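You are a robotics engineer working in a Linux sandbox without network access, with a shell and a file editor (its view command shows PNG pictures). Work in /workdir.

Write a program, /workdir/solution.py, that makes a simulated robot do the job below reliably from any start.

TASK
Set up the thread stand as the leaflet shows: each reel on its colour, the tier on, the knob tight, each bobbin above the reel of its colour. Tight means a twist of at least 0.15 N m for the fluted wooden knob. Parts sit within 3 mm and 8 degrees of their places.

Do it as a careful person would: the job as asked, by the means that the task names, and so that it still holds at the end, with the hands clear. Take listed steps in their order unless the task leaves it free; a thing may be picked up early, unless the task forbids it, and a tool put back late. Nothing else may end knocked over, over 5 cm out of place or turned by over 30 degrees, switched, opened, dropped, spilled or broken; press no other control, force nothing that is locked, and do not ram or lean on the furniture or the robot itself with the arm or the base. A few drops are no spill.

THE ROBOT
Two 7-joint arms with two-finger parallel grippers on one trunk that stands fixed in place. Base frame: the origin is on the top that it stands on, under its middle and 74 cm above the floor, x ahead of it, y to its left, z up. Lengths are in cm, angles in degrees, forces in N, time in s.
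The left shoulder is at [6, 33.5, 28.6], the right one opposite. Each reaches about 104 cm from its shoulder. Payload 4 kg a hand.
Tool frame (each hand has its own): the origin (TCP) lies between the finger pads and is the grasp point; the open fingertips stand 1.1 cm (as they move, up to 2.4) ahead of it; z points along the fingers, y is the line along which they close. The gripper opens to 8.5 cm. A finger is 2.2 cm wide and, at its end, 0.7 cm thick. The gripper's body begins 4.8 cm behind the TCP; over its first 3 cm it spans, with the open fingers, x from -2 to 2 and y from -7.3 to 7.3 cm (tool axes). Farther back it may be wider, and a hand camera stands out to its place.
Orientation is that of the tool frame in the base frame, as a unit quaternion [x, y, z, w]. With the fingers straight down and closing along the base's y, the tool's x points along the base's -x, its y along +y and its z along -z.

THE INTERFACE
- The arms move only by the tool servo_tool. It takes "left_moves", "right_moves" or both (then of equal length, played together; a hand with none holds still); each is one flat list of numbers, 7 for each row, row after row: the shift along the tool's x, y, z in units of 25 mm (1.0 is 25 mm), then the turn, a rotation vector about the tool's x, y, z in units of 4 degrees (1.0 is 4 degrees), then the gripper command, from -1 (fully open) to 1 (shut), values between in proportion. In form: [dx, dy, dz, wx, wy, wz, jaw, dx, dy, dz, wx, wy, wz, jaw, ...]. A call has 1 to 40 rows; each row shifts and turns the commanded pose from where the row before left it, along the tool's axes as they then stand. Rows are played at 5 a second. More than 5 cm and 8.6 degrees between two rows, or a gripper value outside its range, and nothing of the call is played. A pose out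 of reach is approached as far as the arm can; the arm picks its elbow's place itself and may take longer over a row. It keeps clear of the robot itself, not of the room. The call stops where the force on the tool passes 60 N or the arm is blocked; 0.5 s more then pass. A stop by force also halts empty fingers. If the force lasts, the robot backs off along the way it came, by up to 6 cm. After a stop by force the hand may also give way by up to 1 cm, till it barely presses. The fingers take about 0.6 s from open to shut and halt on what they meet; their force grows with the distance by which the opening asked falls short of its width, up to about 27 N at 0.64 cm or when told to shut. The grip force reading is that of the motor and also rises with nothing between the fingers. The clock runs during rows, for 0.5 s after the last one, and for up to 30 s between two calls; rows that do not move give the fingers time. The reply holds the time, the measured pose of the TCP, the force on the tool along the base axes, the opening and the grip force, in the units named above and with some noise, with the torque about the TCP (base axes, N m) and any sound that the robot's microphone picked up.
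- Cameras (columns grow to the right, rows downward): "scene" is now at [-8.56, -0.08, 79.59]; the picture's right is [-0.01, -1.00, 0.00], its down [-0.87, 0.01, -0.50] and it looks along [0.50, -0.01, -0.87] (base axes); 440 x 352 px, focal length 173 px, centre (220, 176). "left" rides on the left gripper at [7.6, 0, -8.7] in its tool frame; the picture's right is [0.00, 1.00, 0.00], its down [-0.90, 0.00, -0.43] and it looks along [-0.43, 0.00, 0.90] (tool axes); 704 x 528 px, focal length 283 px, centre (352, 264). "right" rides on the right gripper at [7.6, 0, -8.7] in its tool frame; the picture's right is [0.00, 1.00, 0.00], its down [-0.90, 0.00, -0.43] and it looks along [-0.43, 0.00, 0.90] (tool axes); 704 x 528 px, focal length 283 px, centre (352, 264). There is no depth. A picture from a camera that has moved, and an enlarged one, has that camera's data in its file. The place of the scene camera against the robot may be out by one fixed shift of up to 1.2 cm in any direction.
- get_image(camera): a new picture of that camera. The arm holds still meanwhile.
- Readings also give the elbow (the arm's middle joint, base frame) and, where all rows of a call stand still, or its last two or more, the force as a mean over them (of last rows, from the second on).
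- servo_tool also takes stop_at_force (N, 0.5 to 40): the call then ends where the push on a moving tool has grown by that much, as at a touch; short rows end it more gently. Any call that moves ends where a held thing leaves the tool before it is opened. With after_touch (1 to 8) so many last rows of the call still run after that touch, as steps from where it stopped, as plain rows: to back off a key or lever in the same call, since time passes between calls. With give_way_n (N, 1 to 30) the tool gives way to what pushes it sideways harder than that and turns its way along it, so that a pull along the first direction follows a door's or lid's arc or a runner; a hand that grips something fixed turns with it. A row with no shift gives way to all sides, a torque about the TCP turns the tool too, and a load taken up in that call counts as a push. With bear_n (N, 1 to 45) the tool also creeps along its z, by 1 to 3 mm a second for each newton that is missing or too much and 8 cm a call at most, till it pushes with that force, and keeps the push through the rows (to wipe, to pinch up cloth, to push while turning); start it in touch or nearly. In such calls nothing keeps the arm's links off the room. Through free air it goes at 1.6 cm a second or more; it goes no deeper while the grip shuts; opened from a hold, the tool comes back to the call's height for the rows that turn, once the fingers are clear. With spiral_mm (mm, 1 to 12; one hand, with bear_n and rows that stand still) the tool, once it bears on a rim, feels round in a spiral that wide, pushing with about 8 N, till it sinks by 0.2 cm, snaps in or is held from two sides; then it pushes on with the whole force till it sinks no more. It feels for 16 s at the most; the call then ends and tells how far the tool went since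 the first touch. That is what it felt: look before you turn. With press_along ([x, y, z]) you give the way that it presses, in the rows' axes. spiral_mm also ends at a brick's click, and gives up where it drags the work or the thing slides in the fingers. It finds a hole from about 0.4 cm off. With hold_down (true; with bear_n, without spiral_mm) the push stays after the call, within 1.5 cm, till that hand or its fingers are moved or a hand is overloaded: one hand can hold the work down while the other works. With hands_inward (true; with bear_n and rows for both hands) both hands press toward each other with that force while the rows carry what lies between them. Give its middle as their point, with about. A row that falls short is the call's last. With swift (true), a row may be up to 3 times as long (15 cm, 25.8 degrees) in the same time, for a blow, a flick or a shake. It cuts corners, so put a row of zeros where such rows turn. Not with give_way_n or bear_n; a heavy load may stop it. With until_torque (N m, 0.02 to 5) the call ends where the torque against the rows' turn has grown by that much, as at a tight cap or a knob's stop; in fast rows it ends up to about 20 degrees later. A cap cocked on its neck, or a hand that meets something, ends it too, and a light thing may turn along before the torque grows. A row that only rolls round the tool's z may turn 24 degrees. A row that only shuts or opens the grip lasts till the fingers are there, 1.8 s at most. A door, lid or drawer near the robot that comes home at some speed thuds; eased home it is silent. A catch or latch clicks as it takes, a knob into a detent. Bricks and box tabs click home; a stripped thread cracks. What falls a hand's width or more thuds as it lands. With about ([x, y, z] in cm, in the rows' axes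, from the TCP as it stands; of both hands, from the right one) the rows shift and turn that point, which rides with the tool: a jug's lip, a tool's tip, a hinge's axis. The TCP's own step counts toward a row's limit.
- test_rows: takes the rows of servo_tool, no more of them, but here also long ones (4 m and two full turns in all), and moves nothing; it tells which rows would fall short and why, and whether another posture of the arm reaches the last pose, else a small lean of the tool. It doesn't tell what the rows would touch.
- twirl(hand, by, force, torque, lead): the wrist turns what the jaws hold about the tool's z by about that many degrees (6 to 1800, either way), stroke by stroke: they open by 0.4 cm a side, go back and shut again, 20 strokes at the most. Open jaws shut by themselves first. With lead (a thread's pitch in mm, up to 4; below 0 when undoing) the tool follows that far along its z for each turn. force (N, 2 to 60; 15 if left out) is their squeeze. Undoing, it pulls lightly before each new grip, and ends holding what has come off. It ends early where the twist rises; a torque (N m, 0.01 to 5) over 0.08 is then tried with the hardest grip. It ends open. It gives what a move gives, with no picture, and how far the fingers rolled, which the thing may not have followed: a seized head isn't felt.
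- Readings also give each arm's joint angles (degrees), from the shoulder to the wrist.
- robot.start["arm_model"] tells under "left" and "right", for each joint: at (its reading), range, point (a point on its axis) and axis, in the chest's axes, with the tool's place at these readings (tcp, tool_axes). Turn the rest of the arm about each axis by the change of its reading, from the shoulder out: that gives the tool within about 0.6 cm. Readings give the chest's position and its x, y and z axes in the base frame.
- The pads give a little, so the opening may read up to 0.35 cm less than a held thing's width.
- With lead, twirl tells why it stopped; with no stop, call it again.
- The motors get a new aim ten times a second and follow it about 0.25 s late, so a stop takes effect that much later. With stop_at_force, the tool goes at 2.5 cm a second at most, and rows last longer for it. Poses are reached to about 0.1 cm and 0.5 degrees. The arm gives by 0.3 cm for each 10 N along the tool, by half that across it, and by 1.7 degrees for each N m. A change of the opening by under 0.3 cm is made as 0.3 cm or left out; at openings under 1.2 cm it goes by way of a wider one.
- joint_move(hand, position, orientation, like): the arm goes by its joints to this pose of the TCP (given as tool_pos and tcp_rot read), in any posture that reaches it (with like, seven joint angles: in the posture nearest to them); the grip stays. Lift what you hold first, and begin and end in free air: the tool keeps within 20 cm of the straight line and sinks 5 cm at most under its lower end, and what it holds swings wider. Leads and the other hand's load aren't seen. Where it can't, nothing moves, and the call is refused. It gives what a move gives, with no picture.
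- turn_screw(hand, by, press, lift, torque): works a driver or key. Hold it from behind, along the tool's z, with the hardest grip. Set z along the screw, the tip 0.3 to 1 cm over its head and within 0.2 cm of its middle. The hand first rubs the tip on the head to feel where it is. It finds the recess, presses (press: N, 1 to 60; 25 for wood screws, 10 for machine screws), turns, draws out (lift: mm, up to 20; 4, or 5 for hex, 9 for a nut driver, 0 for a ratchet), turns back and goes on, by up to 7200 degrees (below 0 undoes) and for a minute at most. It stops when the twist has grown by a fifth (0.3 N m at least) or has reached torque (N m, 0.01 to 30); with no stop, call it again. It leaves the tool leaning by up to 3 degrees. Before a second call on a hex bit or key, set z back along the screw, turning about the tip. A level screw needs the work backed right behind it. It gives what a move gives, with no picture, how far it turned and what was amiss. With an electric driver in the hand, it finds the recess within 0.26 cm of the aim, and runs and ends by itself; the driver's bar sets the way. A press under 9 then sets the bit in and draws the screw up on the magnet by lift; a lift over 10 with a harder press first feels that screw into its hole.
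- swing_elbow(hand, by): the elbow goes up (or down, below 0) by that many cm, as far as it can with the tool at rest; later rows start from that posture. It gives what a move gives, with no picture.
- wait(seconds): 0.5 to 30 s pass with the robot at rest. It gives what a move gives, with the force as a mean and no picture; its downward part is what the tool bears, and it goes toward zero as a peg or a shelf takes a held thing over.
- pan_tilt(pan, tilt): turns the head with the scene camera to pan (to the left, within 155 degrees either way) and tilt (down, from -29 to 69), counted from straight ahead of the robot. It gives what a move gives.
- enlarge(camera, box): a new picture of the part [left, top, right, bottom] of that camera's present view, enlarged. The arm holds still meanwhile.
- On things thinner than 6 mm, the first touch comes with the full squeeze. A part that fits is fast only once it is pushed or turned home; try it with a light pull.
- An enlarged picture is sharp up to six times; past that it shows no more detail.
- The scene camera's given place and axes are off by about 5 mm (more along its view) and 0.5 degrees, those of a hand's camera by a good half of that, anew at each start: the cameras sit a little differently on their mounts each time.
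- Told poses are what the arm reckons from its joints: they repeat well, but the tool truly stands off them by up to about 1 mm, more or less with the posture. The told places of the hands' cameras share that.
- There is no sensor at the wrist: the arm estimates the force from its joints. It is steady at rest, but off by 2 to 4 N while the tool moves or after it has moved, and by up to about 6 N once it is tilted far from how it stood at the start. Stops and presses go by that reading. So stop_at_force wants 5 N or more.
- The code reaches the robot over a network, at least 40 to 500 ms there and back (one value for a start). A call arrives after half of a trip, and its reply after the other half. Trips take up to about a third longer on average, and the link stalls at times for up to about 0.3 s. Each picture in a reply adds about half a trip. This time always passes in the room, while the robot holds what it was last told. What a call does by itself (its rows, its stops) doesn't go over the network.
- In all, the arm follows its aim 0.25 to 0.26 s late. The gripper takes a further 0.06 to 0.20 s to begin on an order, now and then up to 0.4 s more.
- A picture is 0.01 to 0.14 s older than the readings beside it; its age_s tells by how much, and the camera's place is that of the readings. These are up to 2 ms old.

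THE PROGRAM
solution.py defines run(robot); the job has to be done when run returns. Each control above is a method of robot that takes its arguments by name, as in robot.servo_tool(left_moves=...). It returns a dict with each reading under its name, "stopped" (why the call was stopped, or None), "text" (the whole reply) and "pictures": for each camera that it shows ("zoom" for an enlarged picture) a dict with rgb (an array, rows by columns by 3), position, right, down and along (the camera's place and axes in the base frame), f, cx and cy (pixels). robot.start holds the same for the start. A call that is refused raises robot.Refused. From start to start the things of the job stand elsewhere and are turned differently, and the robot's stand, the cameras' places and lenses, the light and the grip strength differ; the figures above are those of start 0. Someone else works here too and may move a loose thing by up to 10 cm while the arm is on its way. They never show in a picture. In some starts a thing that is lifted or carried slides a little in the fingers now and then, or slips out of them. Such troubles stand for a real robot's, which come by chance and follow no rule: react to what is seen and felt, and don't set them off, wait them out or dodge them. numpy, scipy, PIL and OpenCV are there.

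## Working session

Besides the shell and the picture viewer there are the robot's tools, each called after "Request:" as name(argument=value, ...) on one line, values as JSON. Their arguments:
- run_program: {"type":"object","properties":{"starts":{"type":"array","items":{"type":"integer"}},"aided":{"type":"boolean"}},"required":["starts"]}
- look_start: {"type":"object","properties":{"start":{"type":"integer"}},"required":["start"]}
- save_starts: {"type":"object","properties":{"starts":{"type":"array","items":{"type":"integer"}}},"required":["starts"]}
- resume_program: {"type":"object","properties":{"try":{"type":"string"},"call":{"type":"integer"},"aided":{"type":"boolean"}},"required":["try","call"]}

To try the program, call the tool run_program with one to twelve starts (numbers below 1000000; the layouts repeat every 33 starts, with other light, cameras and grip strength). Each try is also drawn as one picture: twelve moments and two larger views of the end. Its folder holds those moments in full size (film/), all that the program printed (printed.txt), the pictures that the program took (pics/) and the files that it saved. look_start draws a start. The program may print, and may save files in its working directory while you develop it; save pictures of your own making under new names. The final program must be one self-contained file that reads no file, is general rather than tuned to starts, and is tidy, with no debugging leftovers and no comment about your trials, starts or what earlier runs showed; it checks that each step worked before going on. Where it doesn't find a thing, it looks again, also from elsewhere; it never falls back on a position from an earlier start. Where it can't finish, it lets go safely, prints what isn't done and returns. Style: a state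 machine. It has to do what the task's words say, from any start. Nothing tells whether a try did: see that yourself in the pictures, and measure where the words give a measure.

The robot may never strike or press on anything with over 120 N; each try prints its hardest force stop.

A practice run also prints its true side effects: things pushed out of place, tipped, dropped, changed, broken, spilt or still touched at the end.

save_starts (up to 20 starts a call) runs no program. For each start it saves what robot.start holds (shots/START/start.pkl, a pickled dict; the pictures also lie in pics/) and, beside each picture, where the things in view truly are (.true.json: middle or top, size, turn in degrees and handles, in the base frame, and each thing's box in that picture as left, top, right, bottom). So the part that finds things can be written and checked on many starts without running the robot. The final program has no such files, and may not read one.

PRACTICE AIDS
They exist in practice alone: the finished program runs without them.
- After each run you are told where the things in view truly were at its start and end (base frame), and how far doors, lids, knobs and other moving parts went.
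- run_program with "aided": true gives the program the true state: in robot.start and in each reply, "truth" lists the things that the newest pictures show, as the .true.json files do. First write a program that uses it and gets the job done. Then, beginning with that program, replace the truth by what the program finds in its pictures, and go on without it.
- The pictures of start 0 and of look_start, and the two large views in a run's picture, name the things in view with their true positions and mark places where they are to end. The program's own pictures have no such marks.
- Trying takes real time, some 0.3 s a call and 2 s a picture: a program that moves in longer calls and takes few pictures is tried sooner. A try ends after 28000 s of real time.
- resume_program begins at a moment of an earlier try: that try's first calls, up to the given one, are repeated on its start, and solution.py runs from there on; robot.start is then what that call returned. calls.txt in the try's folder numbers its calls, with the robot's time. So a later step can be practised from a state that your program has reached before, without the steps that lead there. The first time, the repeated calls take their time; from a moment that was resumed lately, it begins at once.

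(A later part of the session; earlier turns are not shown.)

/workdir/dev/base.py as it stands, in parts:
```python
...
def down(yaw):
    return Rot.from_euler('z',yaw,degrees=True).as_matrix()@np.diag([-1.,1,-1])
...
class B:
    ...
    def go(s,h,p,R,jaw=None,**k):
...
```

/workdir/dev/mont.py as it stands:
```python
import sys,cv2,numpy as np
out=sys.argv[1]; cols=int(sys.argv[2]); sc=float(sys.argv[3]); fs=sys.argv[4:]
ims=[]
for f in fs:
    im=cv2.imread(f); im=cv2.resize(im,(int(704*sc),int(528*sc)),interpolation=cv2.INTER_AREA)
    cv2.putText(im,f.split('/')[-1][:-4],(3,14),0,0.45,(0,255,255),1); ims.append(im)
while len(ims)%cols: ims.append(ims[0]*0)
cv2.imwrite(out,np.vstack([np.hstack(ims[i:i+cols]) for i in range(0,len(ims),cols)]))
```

View /workdir/v/a.png

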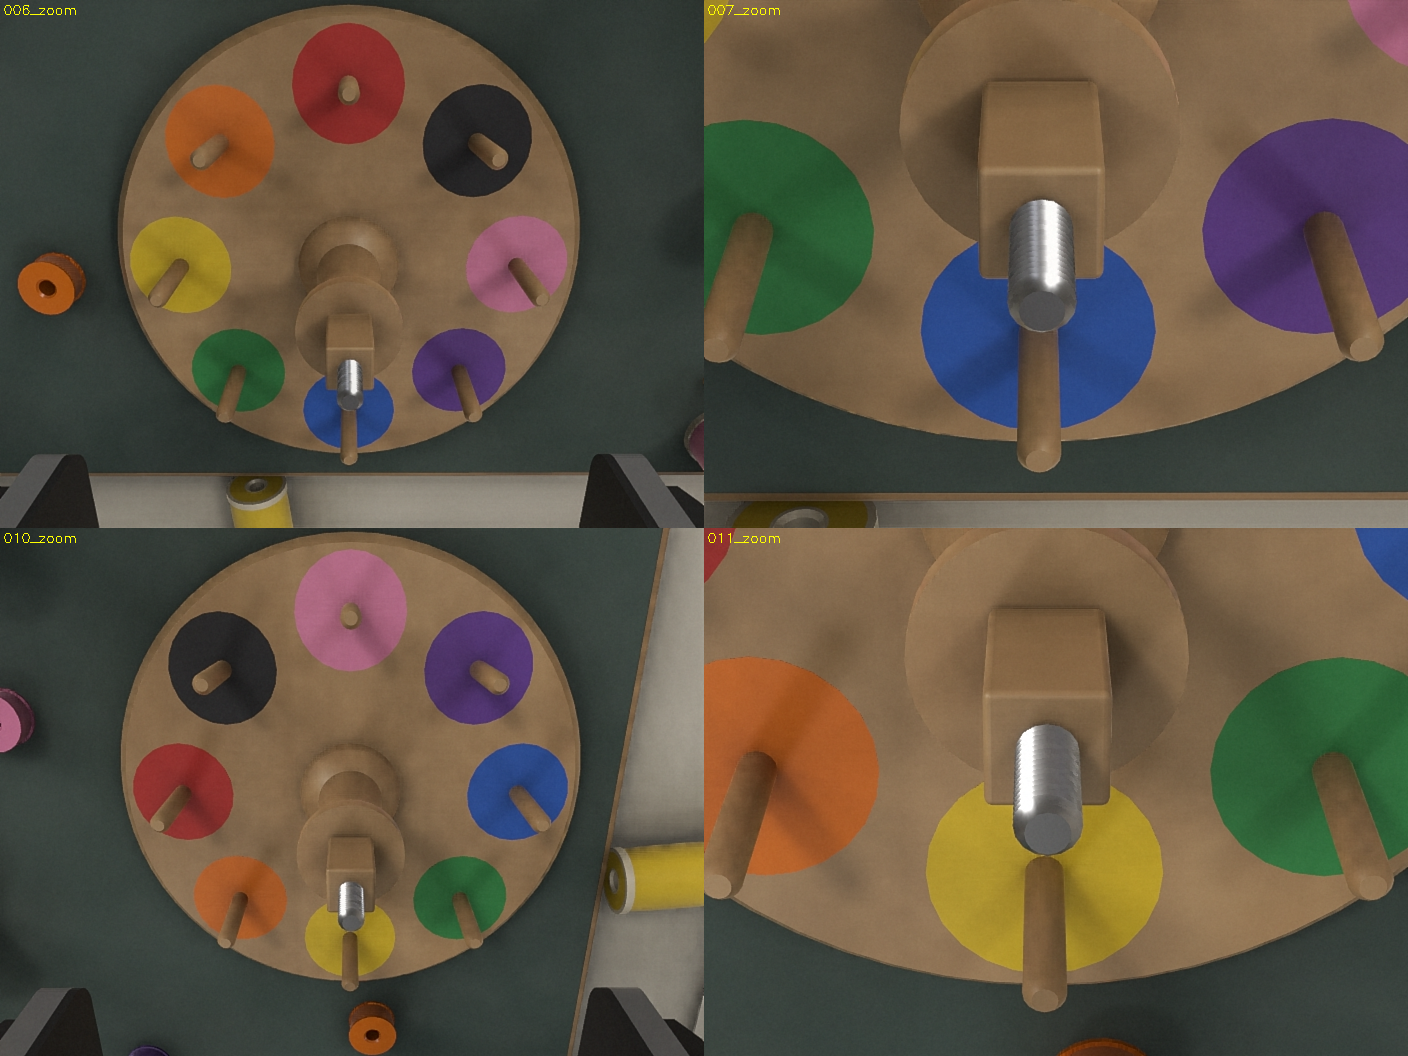

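View /workdir/v/b.png

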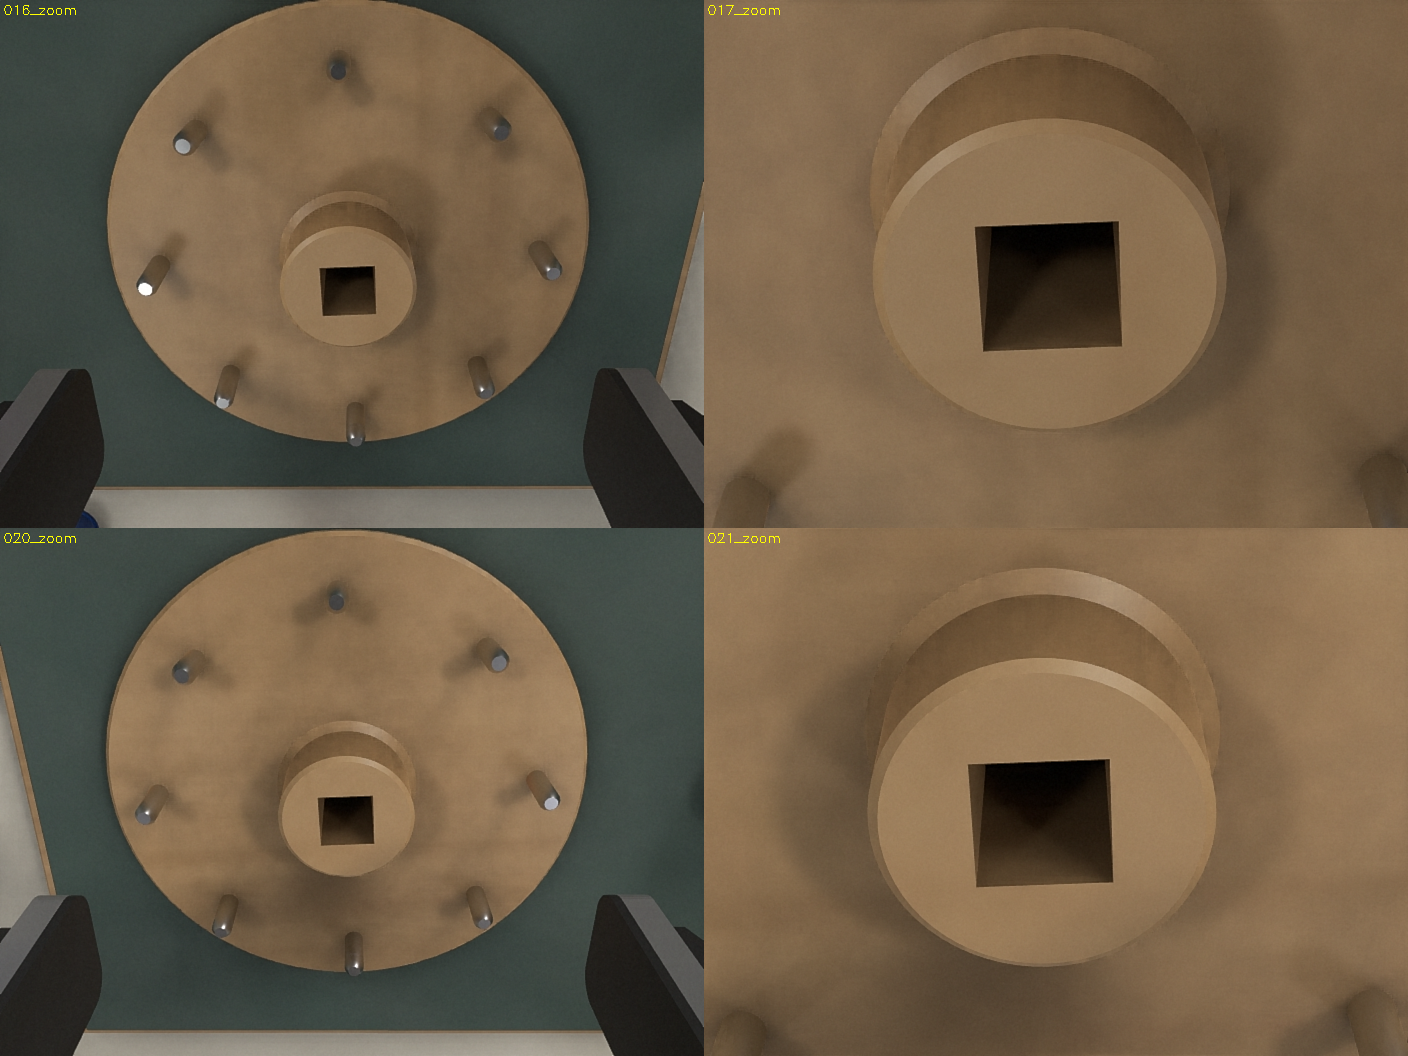

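View /workdir/v/c.png

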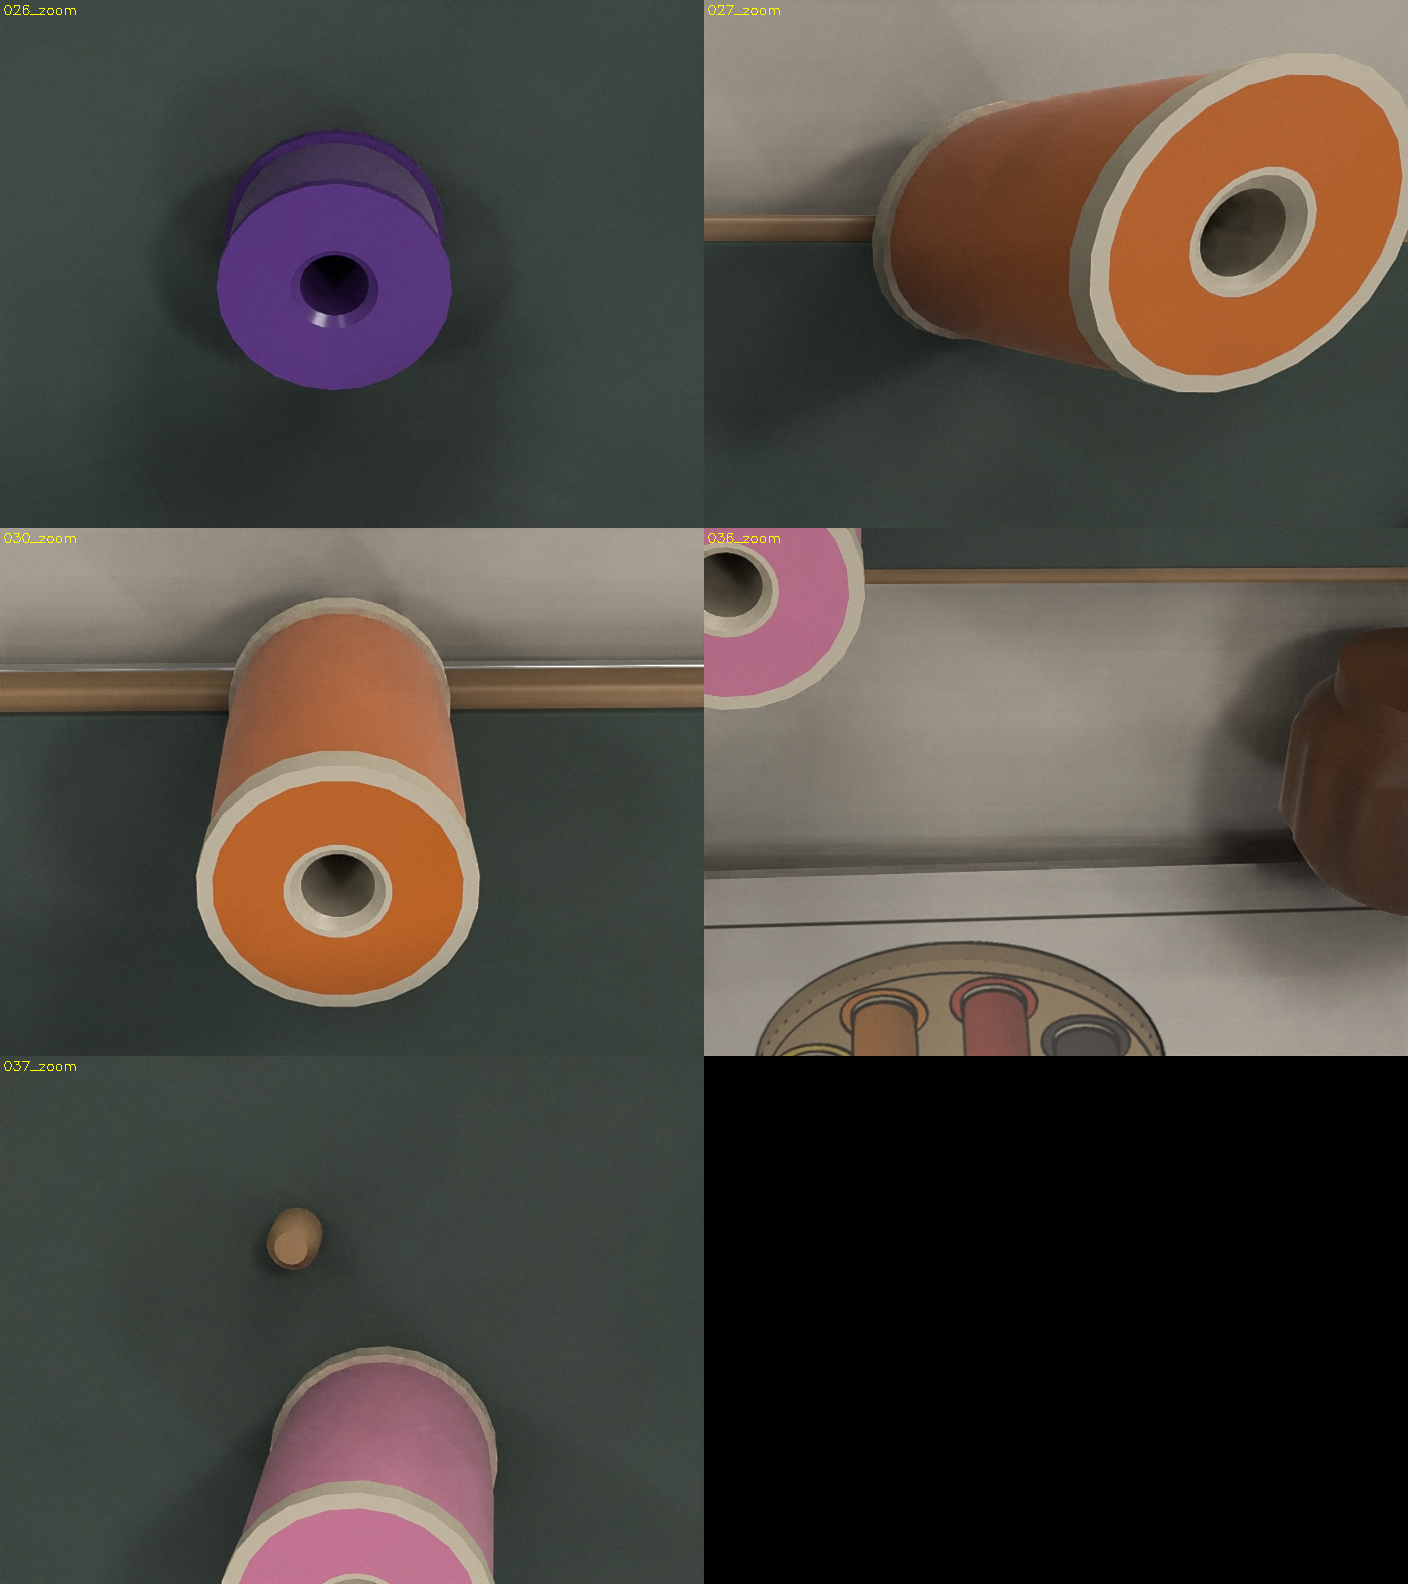

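```bash
cd /workdir; P=runs/005_start0/pics; python3 dev/mont.py v/a.png 2 1 $P/035_left.png $P/041_left.png $P/043_left.png $P/045_left.png
```

```text
(no output)
```

View /workdir/v/a.png

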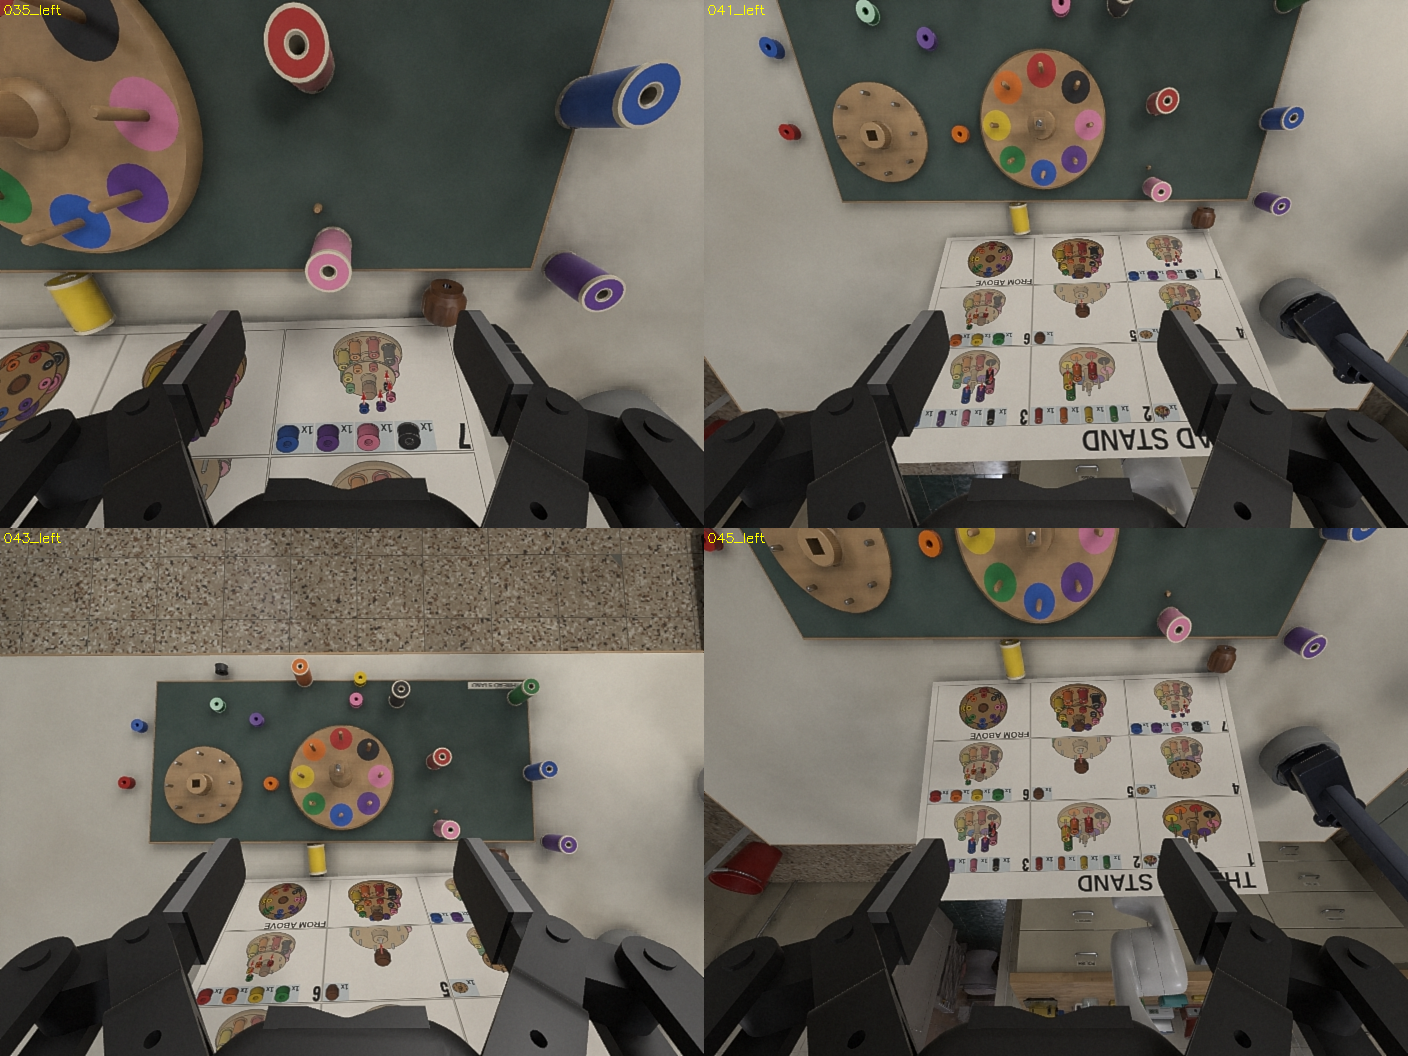

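```bash
cd /workdir; cat > dev/tools.py <<'E'
import json,numpy as np,cv2
def load(f):
    p=json.load(open(f[:-4]+'.json'))
    for k in('position','right','down','along'): p[k]=np.array(p[k],float)
    p['rgb']=cv2.imread(f)[:,:,::-1].copy(); return p
def ray(p,u,v):
    d=p['along']+p['right']*(u-p['cx'])/p['f']+p['down']*(v-p['cy'])/p['f']; return d/np.linalg.norm(d)
def onz(p,u,v,z):
    d=ray(p,u,v); return p['position']+d*(z-p['position'][2])/d[2]
def tri(*obs):
    A=np.zeros((3,3));b=np.zeros(3)
    for p,u,v in obs:
        d=ray(p,u,v);M=np.eye(3)-np.outer(d,d);A+=M;b+=M@p['position']
    return np.linalg.solve(A,b)
def proj(p,P):
    d=np.asarray(P,float)-p['position'];z=d@p['along']
    return np.stack([p['cx']+p['f']*(d@p['right'])/z,p['cy']+p['f']*(d@p['down'])/z],-1)
E
cat > /tmp/a.py <<'E'
import sys; sys.path.insert(0,'dev')
from tools import *
np.set_printoptions(precision=2,suppress=True)
P='runs/005_start0/pics/'
L=lambda n:load(P+n+'.png')
a,b,c=L('041_left'),L('045_left'),L('043_left')
q=[onz(b,229,154,0),onz(b,521,145,0)];print('leaf bottom',q,np.linalg.norm(q[0]-q[1]))
d=load('runs/004_start0/pics/011_left.png')
print('top l',tri((a,192,463),(d,676,8)), 'top r', tri((b,564,365),(L('000_scene'),184,207)))
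print('bot', tri((b,229,154),(d,455,228)),tri((b,521,145),(d,205,165)))
m=[onz(c,*uv,1.1) for uv in[(157,681-528),(527,680-528),(534,841-528),(150,841-528)]]
print('mat',m,[np.linalg.norm(m[i]-m[i-1]) for i in range(4)])
print('table edge',onz(c,0,655-528,0),onz(c,700,652-528,0))
a,b=L('006_zoom'),L('010_zoom')
# patch centres / peg tips
for n,(u1,v1),(u2,v2) in [('red tip',(349,92),(158,824-528)),('pink tip',(543,300),(350,617-528)),('yellow tip',(155,301),(350,985-528)),('blue tip',(349,460),(545,824-528)),('stud',(350,402),(351,924-528)),('yellow foot',(181,265),(350,936-528)),('pink foot',(515,263),(350,611-528))]:
    print(n,tri((a,u1,v1),(b,u2,v2)))
a,b=L('007_zoom'),L('011_zoom')
print('stud',tri((a,1042-704,311),(b,1047-704,833-528)))
print('sq corner', tri((a,1103-704,170),(b,985-704,695-528)), tri((a,981-704,277),(b,1110-704,803-528)),tri((a,980-704,170),(b,985-704,803-528)))
print('sq foot', tri((a,1098-704,82),(b,990-704,609-528)))
a,b=L('017_zoom'),L('021_zoom')
print('hole', tri((a,975-704,227),(b,1110-704,759-528)),tri((a,975-704,227),(b,976-704,887-528)),tri((a,1119-704,221),(b,968-704,764-528)),tri((a,1119-704,221),(b,1113-704,882-528)))
a,b=L('016_zoom'),L('020_zoom')
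print('pin',tri((a,338,71),(b,551,803-528)),tri((a,338,71),(b,146,817-528)),tri((a,145,289),(b,337,601-528)),tri((a,554,271),(b,337,601-528)))
E
python3 /tmp/a.py
```

```text
leaf bottom [array([52.07, 33.8 ,  0.  ]), array([22.37,  2.31,  0.  ])] 43.28961239689022
top l [40.18 44.13 26.66] top r [10.91 12.14 26.19]
bot [51.85 34.82 -1.96] [26.46  3.22  5.48]
mat [array([85.66, 20.98,  1.1 ]), array([ 41.52, -23.06,   1.1 ]), array([22.62, -4.04,  1.1 ]), array([66.68, 39.85,  1.1 ])] [np.float64(26.760917059669023), np.float64(62.35473197758446), np.float64(26.815163991638446), np.float64(62.19197177017724)]
table edge [109.52  37.33   0.  ] [ 23.56 -48.65   0.  ]
red tip [56.37  6.03  5.5 ]
pink tip [47.38  6.03  5.66]
yellow tip [56.35 15.06  5.58]
blue tip [47.3  15.11  5.45]
stud [51.89 10.53 12.28]
yellow foot [56.35 15.05  1.9 ]
pink foot [47.38  6.05  1.77]
stud [51.87 10.53 12.29]
sq corner [51.87  9.67 10.59] [51.85 11.42 10.52] [52.73 10.52 10.58]
sq foot [51.85  9.65  8.35]
hole [66.81 26.01  3.52] [66.89 26.74  4.04] [66.77 28.11  0.49] [65.82 26.92  3.51]
pin [63.27 23.16  2.94] [66.85 24.64  8.71] [70.57 23.46  2.96] [66.67 24.95  7.87]
```

```bash
cd /workdir; cat > /tmp/a.py <<'E'
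import pickle,numpy as np
from scipy.spatial.transform import Rotation as Rot
np.set_printoptions(precision=4,suppress=True,linewidth=200)
for s in range(0,33,3):
    d=pickle.load(open(f'shots/{s}/start.pkl','rb'))
    for h in('left','right'):
        p=d['pictures'][h];R=Rot.from_quat(d[h+'_tcp_rot']).as_matrix();t=np.array(d[h+'_tool_pos'])
        print(s,h,R.T@(p['position']-t),R.T@p['along'],R.T@p['right'],p['f'],p['rgb'].shape, d['pictures']['scene']['f'],np.array(d['arm_model'][h]['point'][1]),d[h+'_joint angles'])
E
python3 /tmp/a.py
cat dev/base.py > solution.py; cat >> solution.py <<'E'
def run(robot):
    b=B(robot)
    h='left'
    def rep(tag,r):
        b.r=r;print(tag,r['time_s'],r[h+'_tool_pos'],r[h+'_tcp_rot'],r[h+'_force'],r[h+'_torque'],r[h+'_gripper_width'],r[h+'_finger_force'])
    def mv(rows,**k): return robot.servo_tool(**{h+'_moves':[float(x) for r in rows for x in r]},**k)
    b.go('left',[50,20,30],down(135))
    for i in range(3): rep('wait',robot.wait(seconds=0.5))
    for d in ([2,0,0],[-2,0,0],[0,0,2],[0,0,-2],[0.1,0,0],[0.1,0,0],[0.05,0,0],[-0.05,0,0],[0,0.05,0],[0,0.05,0],[0,0,0.05]):
        rep('mv%s'%d,mv([list(np.array(d)/2.5)+[0,0,0,-1]]))
        rep('   zero',mv([[0]*6+[-1]]))
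    rep('mv+2zero',mv([[1,0,0,0,0,0,-1]]*3+[[0]*6+[-1]]*2))
    rep('wait',robot.wait(seconds=1))
    rep('mv+2zero',mv([[-1,0,0,0,0,0,-1]]*3+[[0]*6+[-1]]*2))
    rep('wait',robot.wait(seconds=1))
    for j in (-0.5,0,0.1,0.2,0.3,0.4,0.5,0.7,1,-1):
        rep('jaw %s'%j,mv([[0]*6+[j]]))
    r=robot.test_rows(left_moves=[0,0,0,0,0,20,-1, -10,0,0,0,0,0,-1,30,0,0,0,0,0,-1]); print(r)
    r=robot.test_rows(left_moves=[0,0,0,0,0,2,-1]); print(r)
    # other hand looks at this one
    b.go('left',[45,8,30],down(180))
    b.go('right',[45,-35,38],down(90))
    b.go('right',[45,-18,33],down(90)@Rot.from_euler('y',-55,degrees=True).as_matrix())
    for j in (-1,0.1,0.4):
        rep('jaw %s'%j,mv([[0]*6+[j]])); b.jaw['left']=j
        robot.get_image(camera='right')
    b.go('left',[45,8,30],down(90))
    for j in (-1,0.1,0.4):
        rep('jaw %s'%j,mv([[0]*6+[j]])); b.jaw['left']=j
        robot.get_image(camera='right')
    b.go('left',[45,8,30],down(270))
    robot.get_image(camera='right')
    print(b.r['text'])
E
```

```text
0 left [ 7.6374 -0.02   -8.7147] [-0.4308  0.0015  0.9024] [-0.0002  1.     -0.0018] 283.1 (528, 704, 3) 172.9 [ 5.97 33.54  0.  ] [-3.3, 12.9, -32.4, 82.4, 6.9, 86.8, 151.2]
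0 right [ 7.62  0.04 -8.72] [-0.4314  0.001   0.9021] [-0.0007  1.     -0.0015] 283.1 (528, 704, 3) 172.9 [  5.71 -33.45   0.  ] [-32.8, 31.1, -69.2, 86.1, 29.1, 82.8, 142.7]
3 left [ 7.5926 -0.04   -8.7052] [-0.4303 -0.0013  0.9028] [0.0001 1.     0.0015] 283.1 (528, 704, 3) 173.9 [ 6.06 33.53  0.  ] [6.8, 22.3, -30.2, 90.5, 11.7, 70.3, 140.9]
3 right [ 7.5725  0.01   -8.7452] [-0.4307 -0.0019  0.9025] [-0.0013  1.      0.0015] 283.1 (528, 704, 3) 173.9 [  5.67 -33.43   0.  ] [-37.3, 33.7, -78.4, 84.9, 33.0, 87.8, 139.8]
6 left [ 7.6373 -0.0453 -8.7047] [-0.4303 -0.0006  0.9027] [-0.0003  1.      0.0006] 283.1 (528, 704, 3) 221.3 [ 6.12 33.52  0.  ] [12.7, 3.2, -20.3, 86.0, 1.1, 91.0, 147.2]
6 right [ 7.5875 -0.02   -8.7448] [-0.4308 -0.0004  0.9024] [-0.0014  1.     -0.0001] 283.1 (528, 704, 3) 221.3 [  5.8 -33.5   0. ] [-21.3, 25.1, -51.6, 80.3, 19.5, 83.9, 150.3]
9 left [ 7.65    0.0375 -8.7399] [-0.4303 -0.002   0.9027] [-0.0012  1.      0.0017] 283.1 (528, 704, 3) 223.8 [ 6.23 33.48  0.  ] [25.6, 25.1, -16.6, 62.9, 7.0, 93.0, 139.7]
9 right [ 7.6625  0.0275 -8.7553] [-0.43   -0.0013  0.9028] [-0.0003  1.      0.0013] 283.1 (528, 704, 3) 223.8 [  5.63 -33.39   0.  ] [-42.9, 16.9, -77.0, 88.7, 16.5, 87.4, 145.8]
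12 left [ 7.6399 -0.0553 -8.73  ] [-0.4297  0.0015  0.903 ] [ 0.0018  1.     -0.0008] 283.1 (528, 704, 3) 164.0 [ 5.93 33.53  0.  ] [-7.9, 12.3, -36.6, 82.6, 7.3, 87.5, 151.6]
12 right [ 7.6125 -0.04   -8.7352] [-0.429   0.0008  0.9034] [ 0.0019  1.     -0.    ] 283.1 (528, 704, 3) 164.0 [  6.38 -33.38   0.  ] [44.4, 35.6, 74.6, 94.1, -35.1, 77.7, -144.6]
15 left [ 7.595   0.0398 -8.7296] [-0.4318 -0.0022  0.9019] [-0.0018  1.      0.0015] 283.1 (528, 704, 3) 164.2 [ 6.21 33.5   0.  ] [22.6, 9.5, -17.3, 80.3, 2.8, 90.9, 140.4]
15 right [ 7.64  0.07 -8.76] [-0.4316 -0.0009  0.902 ] [-0.0017  1.      0.0002] 283.1 (528, 704, 3) 164.2 [  6.3  -33.45   0.  ] [34.0, 26.3, 51.8, 93.8, -21.7, 70.5, -157.8]
18 left [ 7.68 -0.06 -8.76] [-0.4296  0.0002  0.903 ] [0.0008 1.     0.0001] 283.1 (528, 704, 3) 175.6 [ 6.39 33.37  0.  ] [46.1, 33.8, 6.7, 49.1, -3.8, 97.2, 139.0]
18 right [ 7.6375 -0.0628 -8.7746] [-0.4304  0.0011  0.9027] [ 0.0015  1.     -0.0004] 283.1 (528, 704, 3) 175.6 [  5.89 -33.53   0.  ] [-11.8, 27.5, 30.4, 79.4, -13.8, 76.8, -137.5]
21 left [ 7.5901 -0.0348 -8.74  ] [-0.4294 -0.0009  0.9032] [-0.0001  1.      0.0008] 283.1 (528, 704, 3) 168.3 [ 6.18 33.51  0.  ] [19.2, 9.7, -21.5, 81.8, 3.5, 89.1, 139.5]
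21 right [ 7.5901 -0.0273 -8.7801] [-0.4304 -0.0009  0.9026] [-0.0003  1.      0.0008] 283.1 (528, 704, 3) 168.3 [  5.68 -33.43   0.  ] [-36.3, 20.1, -76.2, 85.6, 19.5, 89.4, 140.9]
24 left [ 7.58 -0.01 -8.72] [-0.4301 -0.0002  0.9028] [0.0011 1.     0.0008] 283.1 (528, 704, 3) 183.7 [ 6.06 33.53  0.  ] [6.6, 22.0, -34.5, 79.6, 12.4, 82.1, 139.3]
24 right [ 7.5725  0.0275 -8.7551] [-0.4292 -0.0015  0.9032] [0.0009 1.     0.0021] 283.1 (528, 704, 3) 183.7 [  6.45 -32.7    0.  ] [123.8, -31.2, 71.6, 91.2, 29.8, 98.3, 129.7]
27 left [ 7.6699 -0.0581 -8.6999] [-0.4309  0.0006  0.9024] [ 0.0011  1.     -0.0003] 283.1 (528, 704, 3) 208.1 [ 6.31 33.44  0.  ] [34.9, 27.4, -5.3, 55.9, 2.4, 96.7, 140.8]
27 right [ 7.6326 -0.0322 -8.7352] [-0.4302  0.0004  0.9027] [-0.0008  1.     -0.0009] 283.1 (528, 704, 3) 208.1 [  6.19 -33.5    0.  ] [21.3, 27.9, 61.8, 80.7, -24.5, 85.5, -140.4]
30 left [ 7.59   -0.0625 -8.7601] [-0.4296 -0.0015  0.903 ] [-0.0006  1.      0.0014] 283.1 (528, 704, 3) 182.5 [ 5.87 33.52  0.  ] [-13.8, 18.1, -51.6, 82.2, 14.2, 86.4, 142.7]
30 right [ 7.58   -0.0252 -8.76  ] [-0.4309  0.0003  0.9024] [ 0.0003  1.     -0.0002] 283.1 (528, 704, 3) 182.5 [  5.65 -33.41   0.  ] [-40.2, 35.4, -65.0, 91.0, 33.0, 74.9, 150.3]
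```

Request:
run_program(starts=[0])

```text
start 0: the program ran to its end; ended at 64 s after 60 calls; force stops 0; side effects: none; picture: runs/006_start0/film.png
truly, at the start (base frame, cm): thread stand base middle [51.8, 10.5, 6.8], turned 45.0 degrees; bobbin tier middle [66.7, 26.9, 2.4], turned -133.0 degrees; red cotton reel middle [42.9, -1.9, 3.3], turned 45.0 degrees; red wound bobbin middle [76.2, 35.8, 0.6], turned 47.0 degrees; orange cotton reel middle [67.7, 3.2, 3.3], turned -23.0 degrees; orange wound bobbin middle [59.0, 19.1, 1.7], turned 87.0 degrees; yellow cotton reel middle [45.4, 22.3, 1.3], turned -130.0 degrees; yellow wound bobbin middle [61.0, -3.2, 1.7], turned 153.0 degrees; green cotton reel middle [40.8, -19.0, 3.3], turned 149.0 degrees; green wound bobbin middle [74.4, 16.2, 1.7], turned 147.0 degrees; blue cotton reel middle [30.5, -11.6, 3.3], turned 36.0 degrees; blue wound bobbin middle [81.8, 28.0, 0.6], turned -18.0 degrees; purple cotton reel middle [20.6, -5.9, 2.2], turned -24.0 degrees; purple wound bobbin middle [68.1, 13.5, 1.7], turned -106.0 degrees; pink cotton reel middle [34.7, 5.0, 3.3], turned 101.0 degrees; pink wound bobbin middle [59.0, -0.2, 1.7], turned -136.0 degrees
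truly, at the end (base frame, cm): thread stand base middle [51.8, 10.5, 6.8], turned 45.0 degrees; bobbin tier middle [66.7, 26.9, 2.4], turned -133.0 degrees; red cotton reel middle [42.9, -1.9, 3.3], turned 45.0 degrees; red wound bobbin middle [76.2, 35.8, 0.6], turned 47.0 degrees; orange cotton reel middle [67.7, 3.2, 3.3], turned -23.0 degrees; orange wound bobbin middle [59.0, 19.1, 1.7], turned 87.0 degrees; yellow cotton reel middle [45.4, 22.3, 1.3], turned -130.0 degrees; yellow wound bobbin middle [61.0, -3.2, 1.7], turned 153.0 degrees; green cotton reel middle [40.8, -19.0, 3.3], turned 149.0 degrees; green wound bobbin middle [74.4, 16.2, 1.7], turned 147.0 degrees; blue cotton reel middle [30.5, -11.6, 3.3], turned 36.0 degrees; blue wound bobbin middle [81.8, 28.0, 0.6], turned -18.0 degrees; purple cotton reel middle [20.6, -5.9, 2.2], turned -24.0 degrees; purple wound bobbin middle [68.1, 13.5, 1.7], turned -106.0 degrees; pink cotton reel middle [34.7, 5.0, 3.3], turned 101.0 degrees; pink wound bobbin middle [59.0, -0.2, 1.7], turned -136.0 degrees
0.06, -0.11, 0.02] 1.32 0.1
jaw 1 40.2 [50.07, 19.78, 29.92] [0.925, -0.381, -0.001, 0.0] [1.1, 1.0, -0.8] [-0.07, -0.1, 0.03] 0.0 20.4
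jaw -1 41.6 [50.07, 19.79, 29.92] [0.925, -0.381, -0.001, 0.0] [1.1, 1.0, -0.6] [-0.04, -0.11, 0.03] 8.48 0.1
{'stopped': None, 'text': 'every row is in reach', 'every row is in reach': '', 'pictures': {}}
{'stopped': None, 'text': 'every row is in reach', 'every row is in reach': '', 'pictures': {}}
go left [45  8 30] err [-0.07  0.02  0.05] [ 0.11 -0.    0.11] None 43.6 [] [31.4, 21.8, -1.8, 80.5, 0.8, 77.8, -33.2]
go right [ 45 -35  38] err [ 0.99  3.36 -2.86] [ 0.49 -0.16 33.03] None 45.8 [] [-38.2, 58.6, -118.8, 83.6, 58.1, 117.5, 175.3]
go right [ 45 -18  33] err [ 0.01 -2.33  0.34] [2.82 9.38 5.95] None 47.8 [] [-23.0, 95.4, -163.9, 101.5, 72.1, 117.4, 175.3]
jaw -1 48.6 [44.93, 8.03, 30.01] [1.0, -0.003, 0.0, -0.001] [1.8, 0.7, -0.5] [-0.11, 0.32, 0.03] 8.48 0.0
jaw 0.1 49.9 [44.92, 8.03, 30.0] [1.0, -0.003, 0.0, -0.001] [1.8, 0.6, -0.5] [-0.09, 0.31, 0.02] 3.83 0.1
jaw 0.4 51.0 [44.93, 8.03, 30.0] [1.0, -0.003, 0.0, -0.001] [2.0, 0.7, -0.5] [-0.11, 0.34, 0.03] 2.51 0.1
go left [45  8 30] err [ 0.03 -0.03  0.01] [ 0.24  0.08 -0.16] None 54.2 [] [19.1, 23.2, -20.5, 80.1, 8.2, 77.9, 50.2]
jaw -1 55.4 [45.01, 7.98, 29.99] [0.708, -0.706, 0.002, -0.001] [-0.4, 1.3, -1.0] [-0.24, -0.09, -0.02] 8.48 0.0
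jaw 0.1 56.9 [45.01, 7.98, 29.99] [0.708, -0.706, 0.002, -0.001] [-0.4, 1.3, -1.0] [-0.25, -0.09, -0.03] 3.8 0.0
jaw 0.4 58.2 [45.01, 7.98, 29.99] [0.708, -0.706, 0.002, -0.001] [-0.3, 1.4, -1.0] [-0.26, -0.08, -0.02] 2.51 0.1
go left [45  8 30] err [ 0.03 -0.03  0.04] [ 0.08 -0.24 -0.08] None 63.6 [] [42.6, 21.9, 15.4, 80.8, -6.0, 78.1, -117.1]
time_s: 63.6
left_tool_pos: [45.03, 7.97, 30.04]
left_tcp_rot: [0.707, 0.708, -0.002, 0.001]
left_force: [-0.4, 0.0, -1.1]
left_torque: [0.07, -0.21, 0.2]
left_gripper_width: 2.51
left_finger_force: 0.0
left_joint angles: [42.6, 21.9, 15.4, 80.8, -6.0, 78.1, -117.1]
left_elbow: [18.0, 22.69, 67.59]
right_tool_pos: [45.01, -20.36, 33.37]
right_tcp_rot: [-0.61, 0.692, 0.275, 0.272]
right_force: [1.1, -3.3, 0.7]
right_torque: [0.17, -0.03, -0.12]
right_gripper_width: 8.51
right_finger_force: 0.1
right_joint angles: [-23.1, 95.3, -163.7, 101.5, 72.1, 117.4, 175.3]
right_elbow: [43.8, -51.1, 24.9]
left joints allow a turn about the tool's z of: [350.0, -100.0]
chest position: [0.01, 0.0, 28.6]
chest axes: [[1.0, 0.0, 0.0], [0.0, 1.0, 0.0], [0.0, 0.0, 1.0]]
head pan, tilt: [-0.6, 60.0]
```

```bash
cd /workdir; head -48 runs/006_start0/printed.txt; P=runs/006_start0/pics; python3 dev/mont.py v/a.png 2 1 $(ls $P/0[1-9]*_right.png | sed -n '1p;3p;4p;6p')
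```

```text
go left [50 20 30] err [-0.02 -0.06 -0.01] [-0.04 -0.11  0.03] None 4.0 [] [11.6, 21.6, -7.1, 81.1, 2.7, 77.6, 26.3]
wait 5.1 [49.96, 19.95, 30.03] [0.923, -0.384, -0.001, 0.0] [-0.4, 1.0, 1.5] [-0.32, -0.13, 0.06] 8.51 0.1
wait 6.2 [49.96, 19.95, 30.02] [0.923, -0.384, -0.001, 0.0] [-0.4, 1.1, 1.6] [-0.32, -0.14, 0.05] 8.51 0.2
wait 7.2 [49.96, 19.95, 30.02] [0.923, -0.384, -0.001, 0.0] [-0.4, 1.0, 1.5] [-0.33, -0.14, 0.06] 8.51 0.0
mv[2, 0, 0] 8.0 [51.36, 18.55, 30.05] [0.923, -0.385, -0.002, -0.001] [-1.1, 1.9, -0.5] [-0.48, -0.04, 0.08] 8.51 0.0
   zero 8.8 [51.33, 18.59, 30.06] [0.923, -0.384, -0.001, 0.0] [-1.2, 1.9, -0.3] [-0.47, -0.04, 0.08] 8.51 0.0
mv[-2, 0, 0] 9.6 [49.96, 19.94, 30.01] [0.923, -0.384, 0.0, 0.0] [0.4, 0.4, -1.3] [-0.2, 0.06, -0.02] 8.51 0.1
   zero 10.4 [49.97, 19.94, 30.01] [0.923, -0.385, -0.001, 0.0] [0.7, 0.3, -1.3] [-0.18, 0.08, -0.02] 8.51 0.0
mv[0, 0, 2] 11.2 [49.99, 19.98, 28.02] [0.923, -0.384, -0.002, -0.001] [-1.0, 1.9, -1.2] [-0.25, -0.08, 0.2] 8.51 0.1
   zero 12.0 [49.99, 19.99, 28.04] [0.923, -0.384, -0.001, 0.0] [-1.0, 2.0, -1.2] [-0.25, -0.06, 0.2] 8.51 0.0
mv[0, 0, -2] 12.8 [49.96, 20.03, 30.05] [0.923, -0.384, 0.0, -0.001] [-1.3, 1.7, -3.3] [-0.34, -0.35, 0.08] 8.51 0.1
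   zero 13.6 [49.95, 20.03, 30.0] [0.923, -0.384, -0.001, -0.001] [-1.4, 1.7, -3.1] [-0.35, -0.37, 0.09] 8.51 0.1
mv[0.1, 0, 0] 14.4 [50.07, 19.9, 30.0] [0.923, -0.385, -0.001, 0.0] [-1.6, 1.3, -2.8] [-0.24, -0.43, 0.19] 8.51 0.1
   zero 15.2 [50.07, 19.9, 30.01] [0.923, -0.384, -0.001, 0.0] [-1.7, 1.3, -2.9] [-0.24, -0.43, 0.19] 8.51 0.1
mv[0.1, 0, 0] 15.9 [50.17, 19.81, 29.97] [0.923, -0.384, -0.001, 0.0] [-2.1, 2.0, -2.3] [-0.28, -0.55, 0.21] 8.51 0.1
   zero 16.7 [50.14, 19.86, 30.03] [0.923, -0.384, -0.001, 0.0] [-2.0, 1.8, -2.2] [-0.31, -0.51, 0.23] 8.51 0.1
mv[0.05, 0, 0] 17.5 [50.14, 19.85, 30.03] [0.923, -0.384, -0.001, 0.0] [-2.0, 1.9, -2.1] [-0.31, -0.51, 0.23] 8.51 0.0
   zero 18.3 [50.14, 19.85, 30.03] [0.923, -0.384, -0.001, 0.0] [-2.0, 1.8, -2.2] [-0.29, -0.52, 0.22] 8.51 0.1
mv[-0.05, 0, 0] 19.1 [50.14, 19.86, 30.03] [0.923, -0.384, -0.001, 0.0] [-1.9, 1.8, -2.2] [-0.29, -0.51, 0.23] 8.51 0.0
   zero 19.9 [50.14, 19.85, 30.03] [0.923, -0.384, -0.001, 0.0] [-2.1, 1.9, -2.3] [-0.3, -0.53, 0.23] 8.51 0.1
mv[0, 0.05, 0] 20.7 [50.14, 19.85, 30.03] [0.923, -0.384, -0.001, 0.0] [-2.0, 1.8, -2.1] [-0.3, -0.51, 0.22] 8.51 0.1
   zero 21.5 [50.14, 19.86, 30.03] [0.923, -0.384, -0.001, 0.0] [-1.9, 1.8, -2.1] [-0.29, -0.5, 0.23] 8.51 0.2
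mv[0, 0.05, 0] 22.3 [50.04, 19.77, 30.01] [0.923, -0.385, -0.001, 0.0] [-1.6, 1.6, -2.6] [-0.32, -0.37, 0.17] 8.51 0.1
   zero 23.1 [50.04, 19.78, 30.02] [0.923, -0.384, -0.001, 0.0] [-1.7, 1.4, -2.4] [-0.29, -0.4, 0.16] 8.51 0.0
mv[0, 0, 0.05] 23.9 [50.04, 19.78, 30.01] [0.923, -0.384, -0.001, 0.0] [-1.6, 1.6, -2.5] [-0.31, -0.38, 0.17] 8.51 0.1
   zero 24.6 [50.04, 19.78, 30.01] [0.923, -0.384, -0.001, 0.0] [-1.7, 1.5, -2.5] [-0.3, -0.39, 0.17] 8.51 0.0
mv+2zero 26.2 [55.36, 14.46, 29.94] [0.923, -0.384, -0.001, 0.0] [-0.4, 1.3, -2.6] [-0.31, -0.18, -0.09] 8.51 0.0
wait 27.8 [55.35, 14.46, 29.94] [0.923, -0.384, -0.001, 0.0] [-0.4, 1.3, -2.6] [-0.31, -0.17, -0.07] 8.51 0.1
mv+2zero 29.4 [50.05, 19.79, 29.97] [0.923, -0.384, -0.001, 0.0] [1.1, 1.1, -0.8] [-0.1, -0.05, -0.06] 8.51 0.2
wait 31.0 [50.07, 19.78, 29.97] [0.923, -0.384, -0.001, 0.0] [1.1, 1.2, -0.9] [-0.11, -0.07, -0.06] 8.51 0.0
jaw -0.5 32.2 [50.07, 19.78, 29.96] [0.925, -0.38, -0.001, 0.0] [1.1, 1.0, -0.6] [-0.06, -0.11, 0.03] 6.44 0.0
jaw 0 33.2 [50.07, 19.78, 29.96] [0.925, -0.38, -0.001, 0.0] [1.1, 1.0, -0.7] [-0.07, -0.12, 0.02] 4.22 0.1
jaw 0.1 34.0 [50.07, 19.78, 29.95] [0.925, -0.38, -0.001, 0.0] [1.0, 0.9, -0.7] [-0.05, -0.13, 0.02] 3.83 0.1
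jaw 0.2 35.0 [50.07, 19.78, 29.95] [0.925, -0.38, -0.001, 0.0] [1.1, 0.9, -0.7] [-0.04, -0.11, 0.03] 3.43 0.0
jaw 0.3 36.0 [50.07, 19.78, 29.94] [0.925, -0.38, -0.001, 0.0] [1.1, 0.8, -0.7] [-0.03, -0.11, 0.04] 3.04 0.1
jaw 0.4 37.0 [50.07, 19.78, 29.94] [0.925, -0.38, -0.001, 0.0] [1.1, 1.0, -0.6] [-0.07, -0.12, 0.02] 2.51 0.1
jaw 0.5 38.3 [50.07, 19.78, 29.93] [0.925, -0.38, -0.001, 0.0] [1.0, 0.9, -0.6] [-0.04, -0.12, 0.03] 2.11 0.1
jaw 0.7 39.2 [50.07, 19.79, 29.93] [0.925, -0.38, -0.001, 0.0] [1.1, 0.9, -0.6] [-0.06, -0.11, 0.02] 1.32 0.1
jaw 1 40.2 [50.07, 19.78, 29.92] [0.925, -0.381, -0.001, 0.0] [1.1, 1.0, -0.8] [-0.07, -0.1, 0.03] 0.0 20.4
jaw -1 41.6 [50.07, 19.79, 29.92] [0.925, -0.381, -0.001, 0.0] [1.1, 1.0, -0.6] [-0.04, -0.11, 0.03] 8.48 0.1
{'stopped': None, 'text': 'every row is in reach', 'every row is in reach': '', 'pictures': {}}
{'stopped': None, 'text': 'every row is in reach', 'every row is in reach': '', 'pictures': {}}
go left [45  8 30] err [-0.07  0.02  0.05] [ 0.11 -0.    0.11] None 43.6 [] [31.4, 21.8, -1.8, 80.5, 0.8, 77.8, -33.2]
go right [ 45 -35  38] err [ 0.99  3.36 -2.86] [ 0.49 -0.16 33.03] None 45.8 [] [-38.2, 58.6, -118.8, 83.6, 58.1, 117.5, 175.3]
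go right [ 45 -18  33] err [ 0.01 -2.33  0.34] [2.82 9.38 5.95] None 47.8 [] [-23.0, 95.4, -163.9, 101.5, 72.1, 117.4, 175.3]
jaw -1 48.6 [44.93, 8.03, 30.01] [1.0, -0.003, 0.0, -0.001] [1.8, 0.7, -0.5] [-0.11, 0.32, 0.03] 8.48 0.0
jaw 0.1 49.9 [44.92, 8.03, 30.0] [1.0, -0.003, 0.0, -0.001] [1.8, 0.6, -0.5] [-0.09, 0.31, 0.02] 3.83 0.1
jaw 0.4 51.0 [44.93, 8.03, 30.0] [1.0, -0.003, 0.0, -0.001] [2.0, 0.7, -0.5] [-0.11, 0.34, 0.03] 2.51 0.1
```

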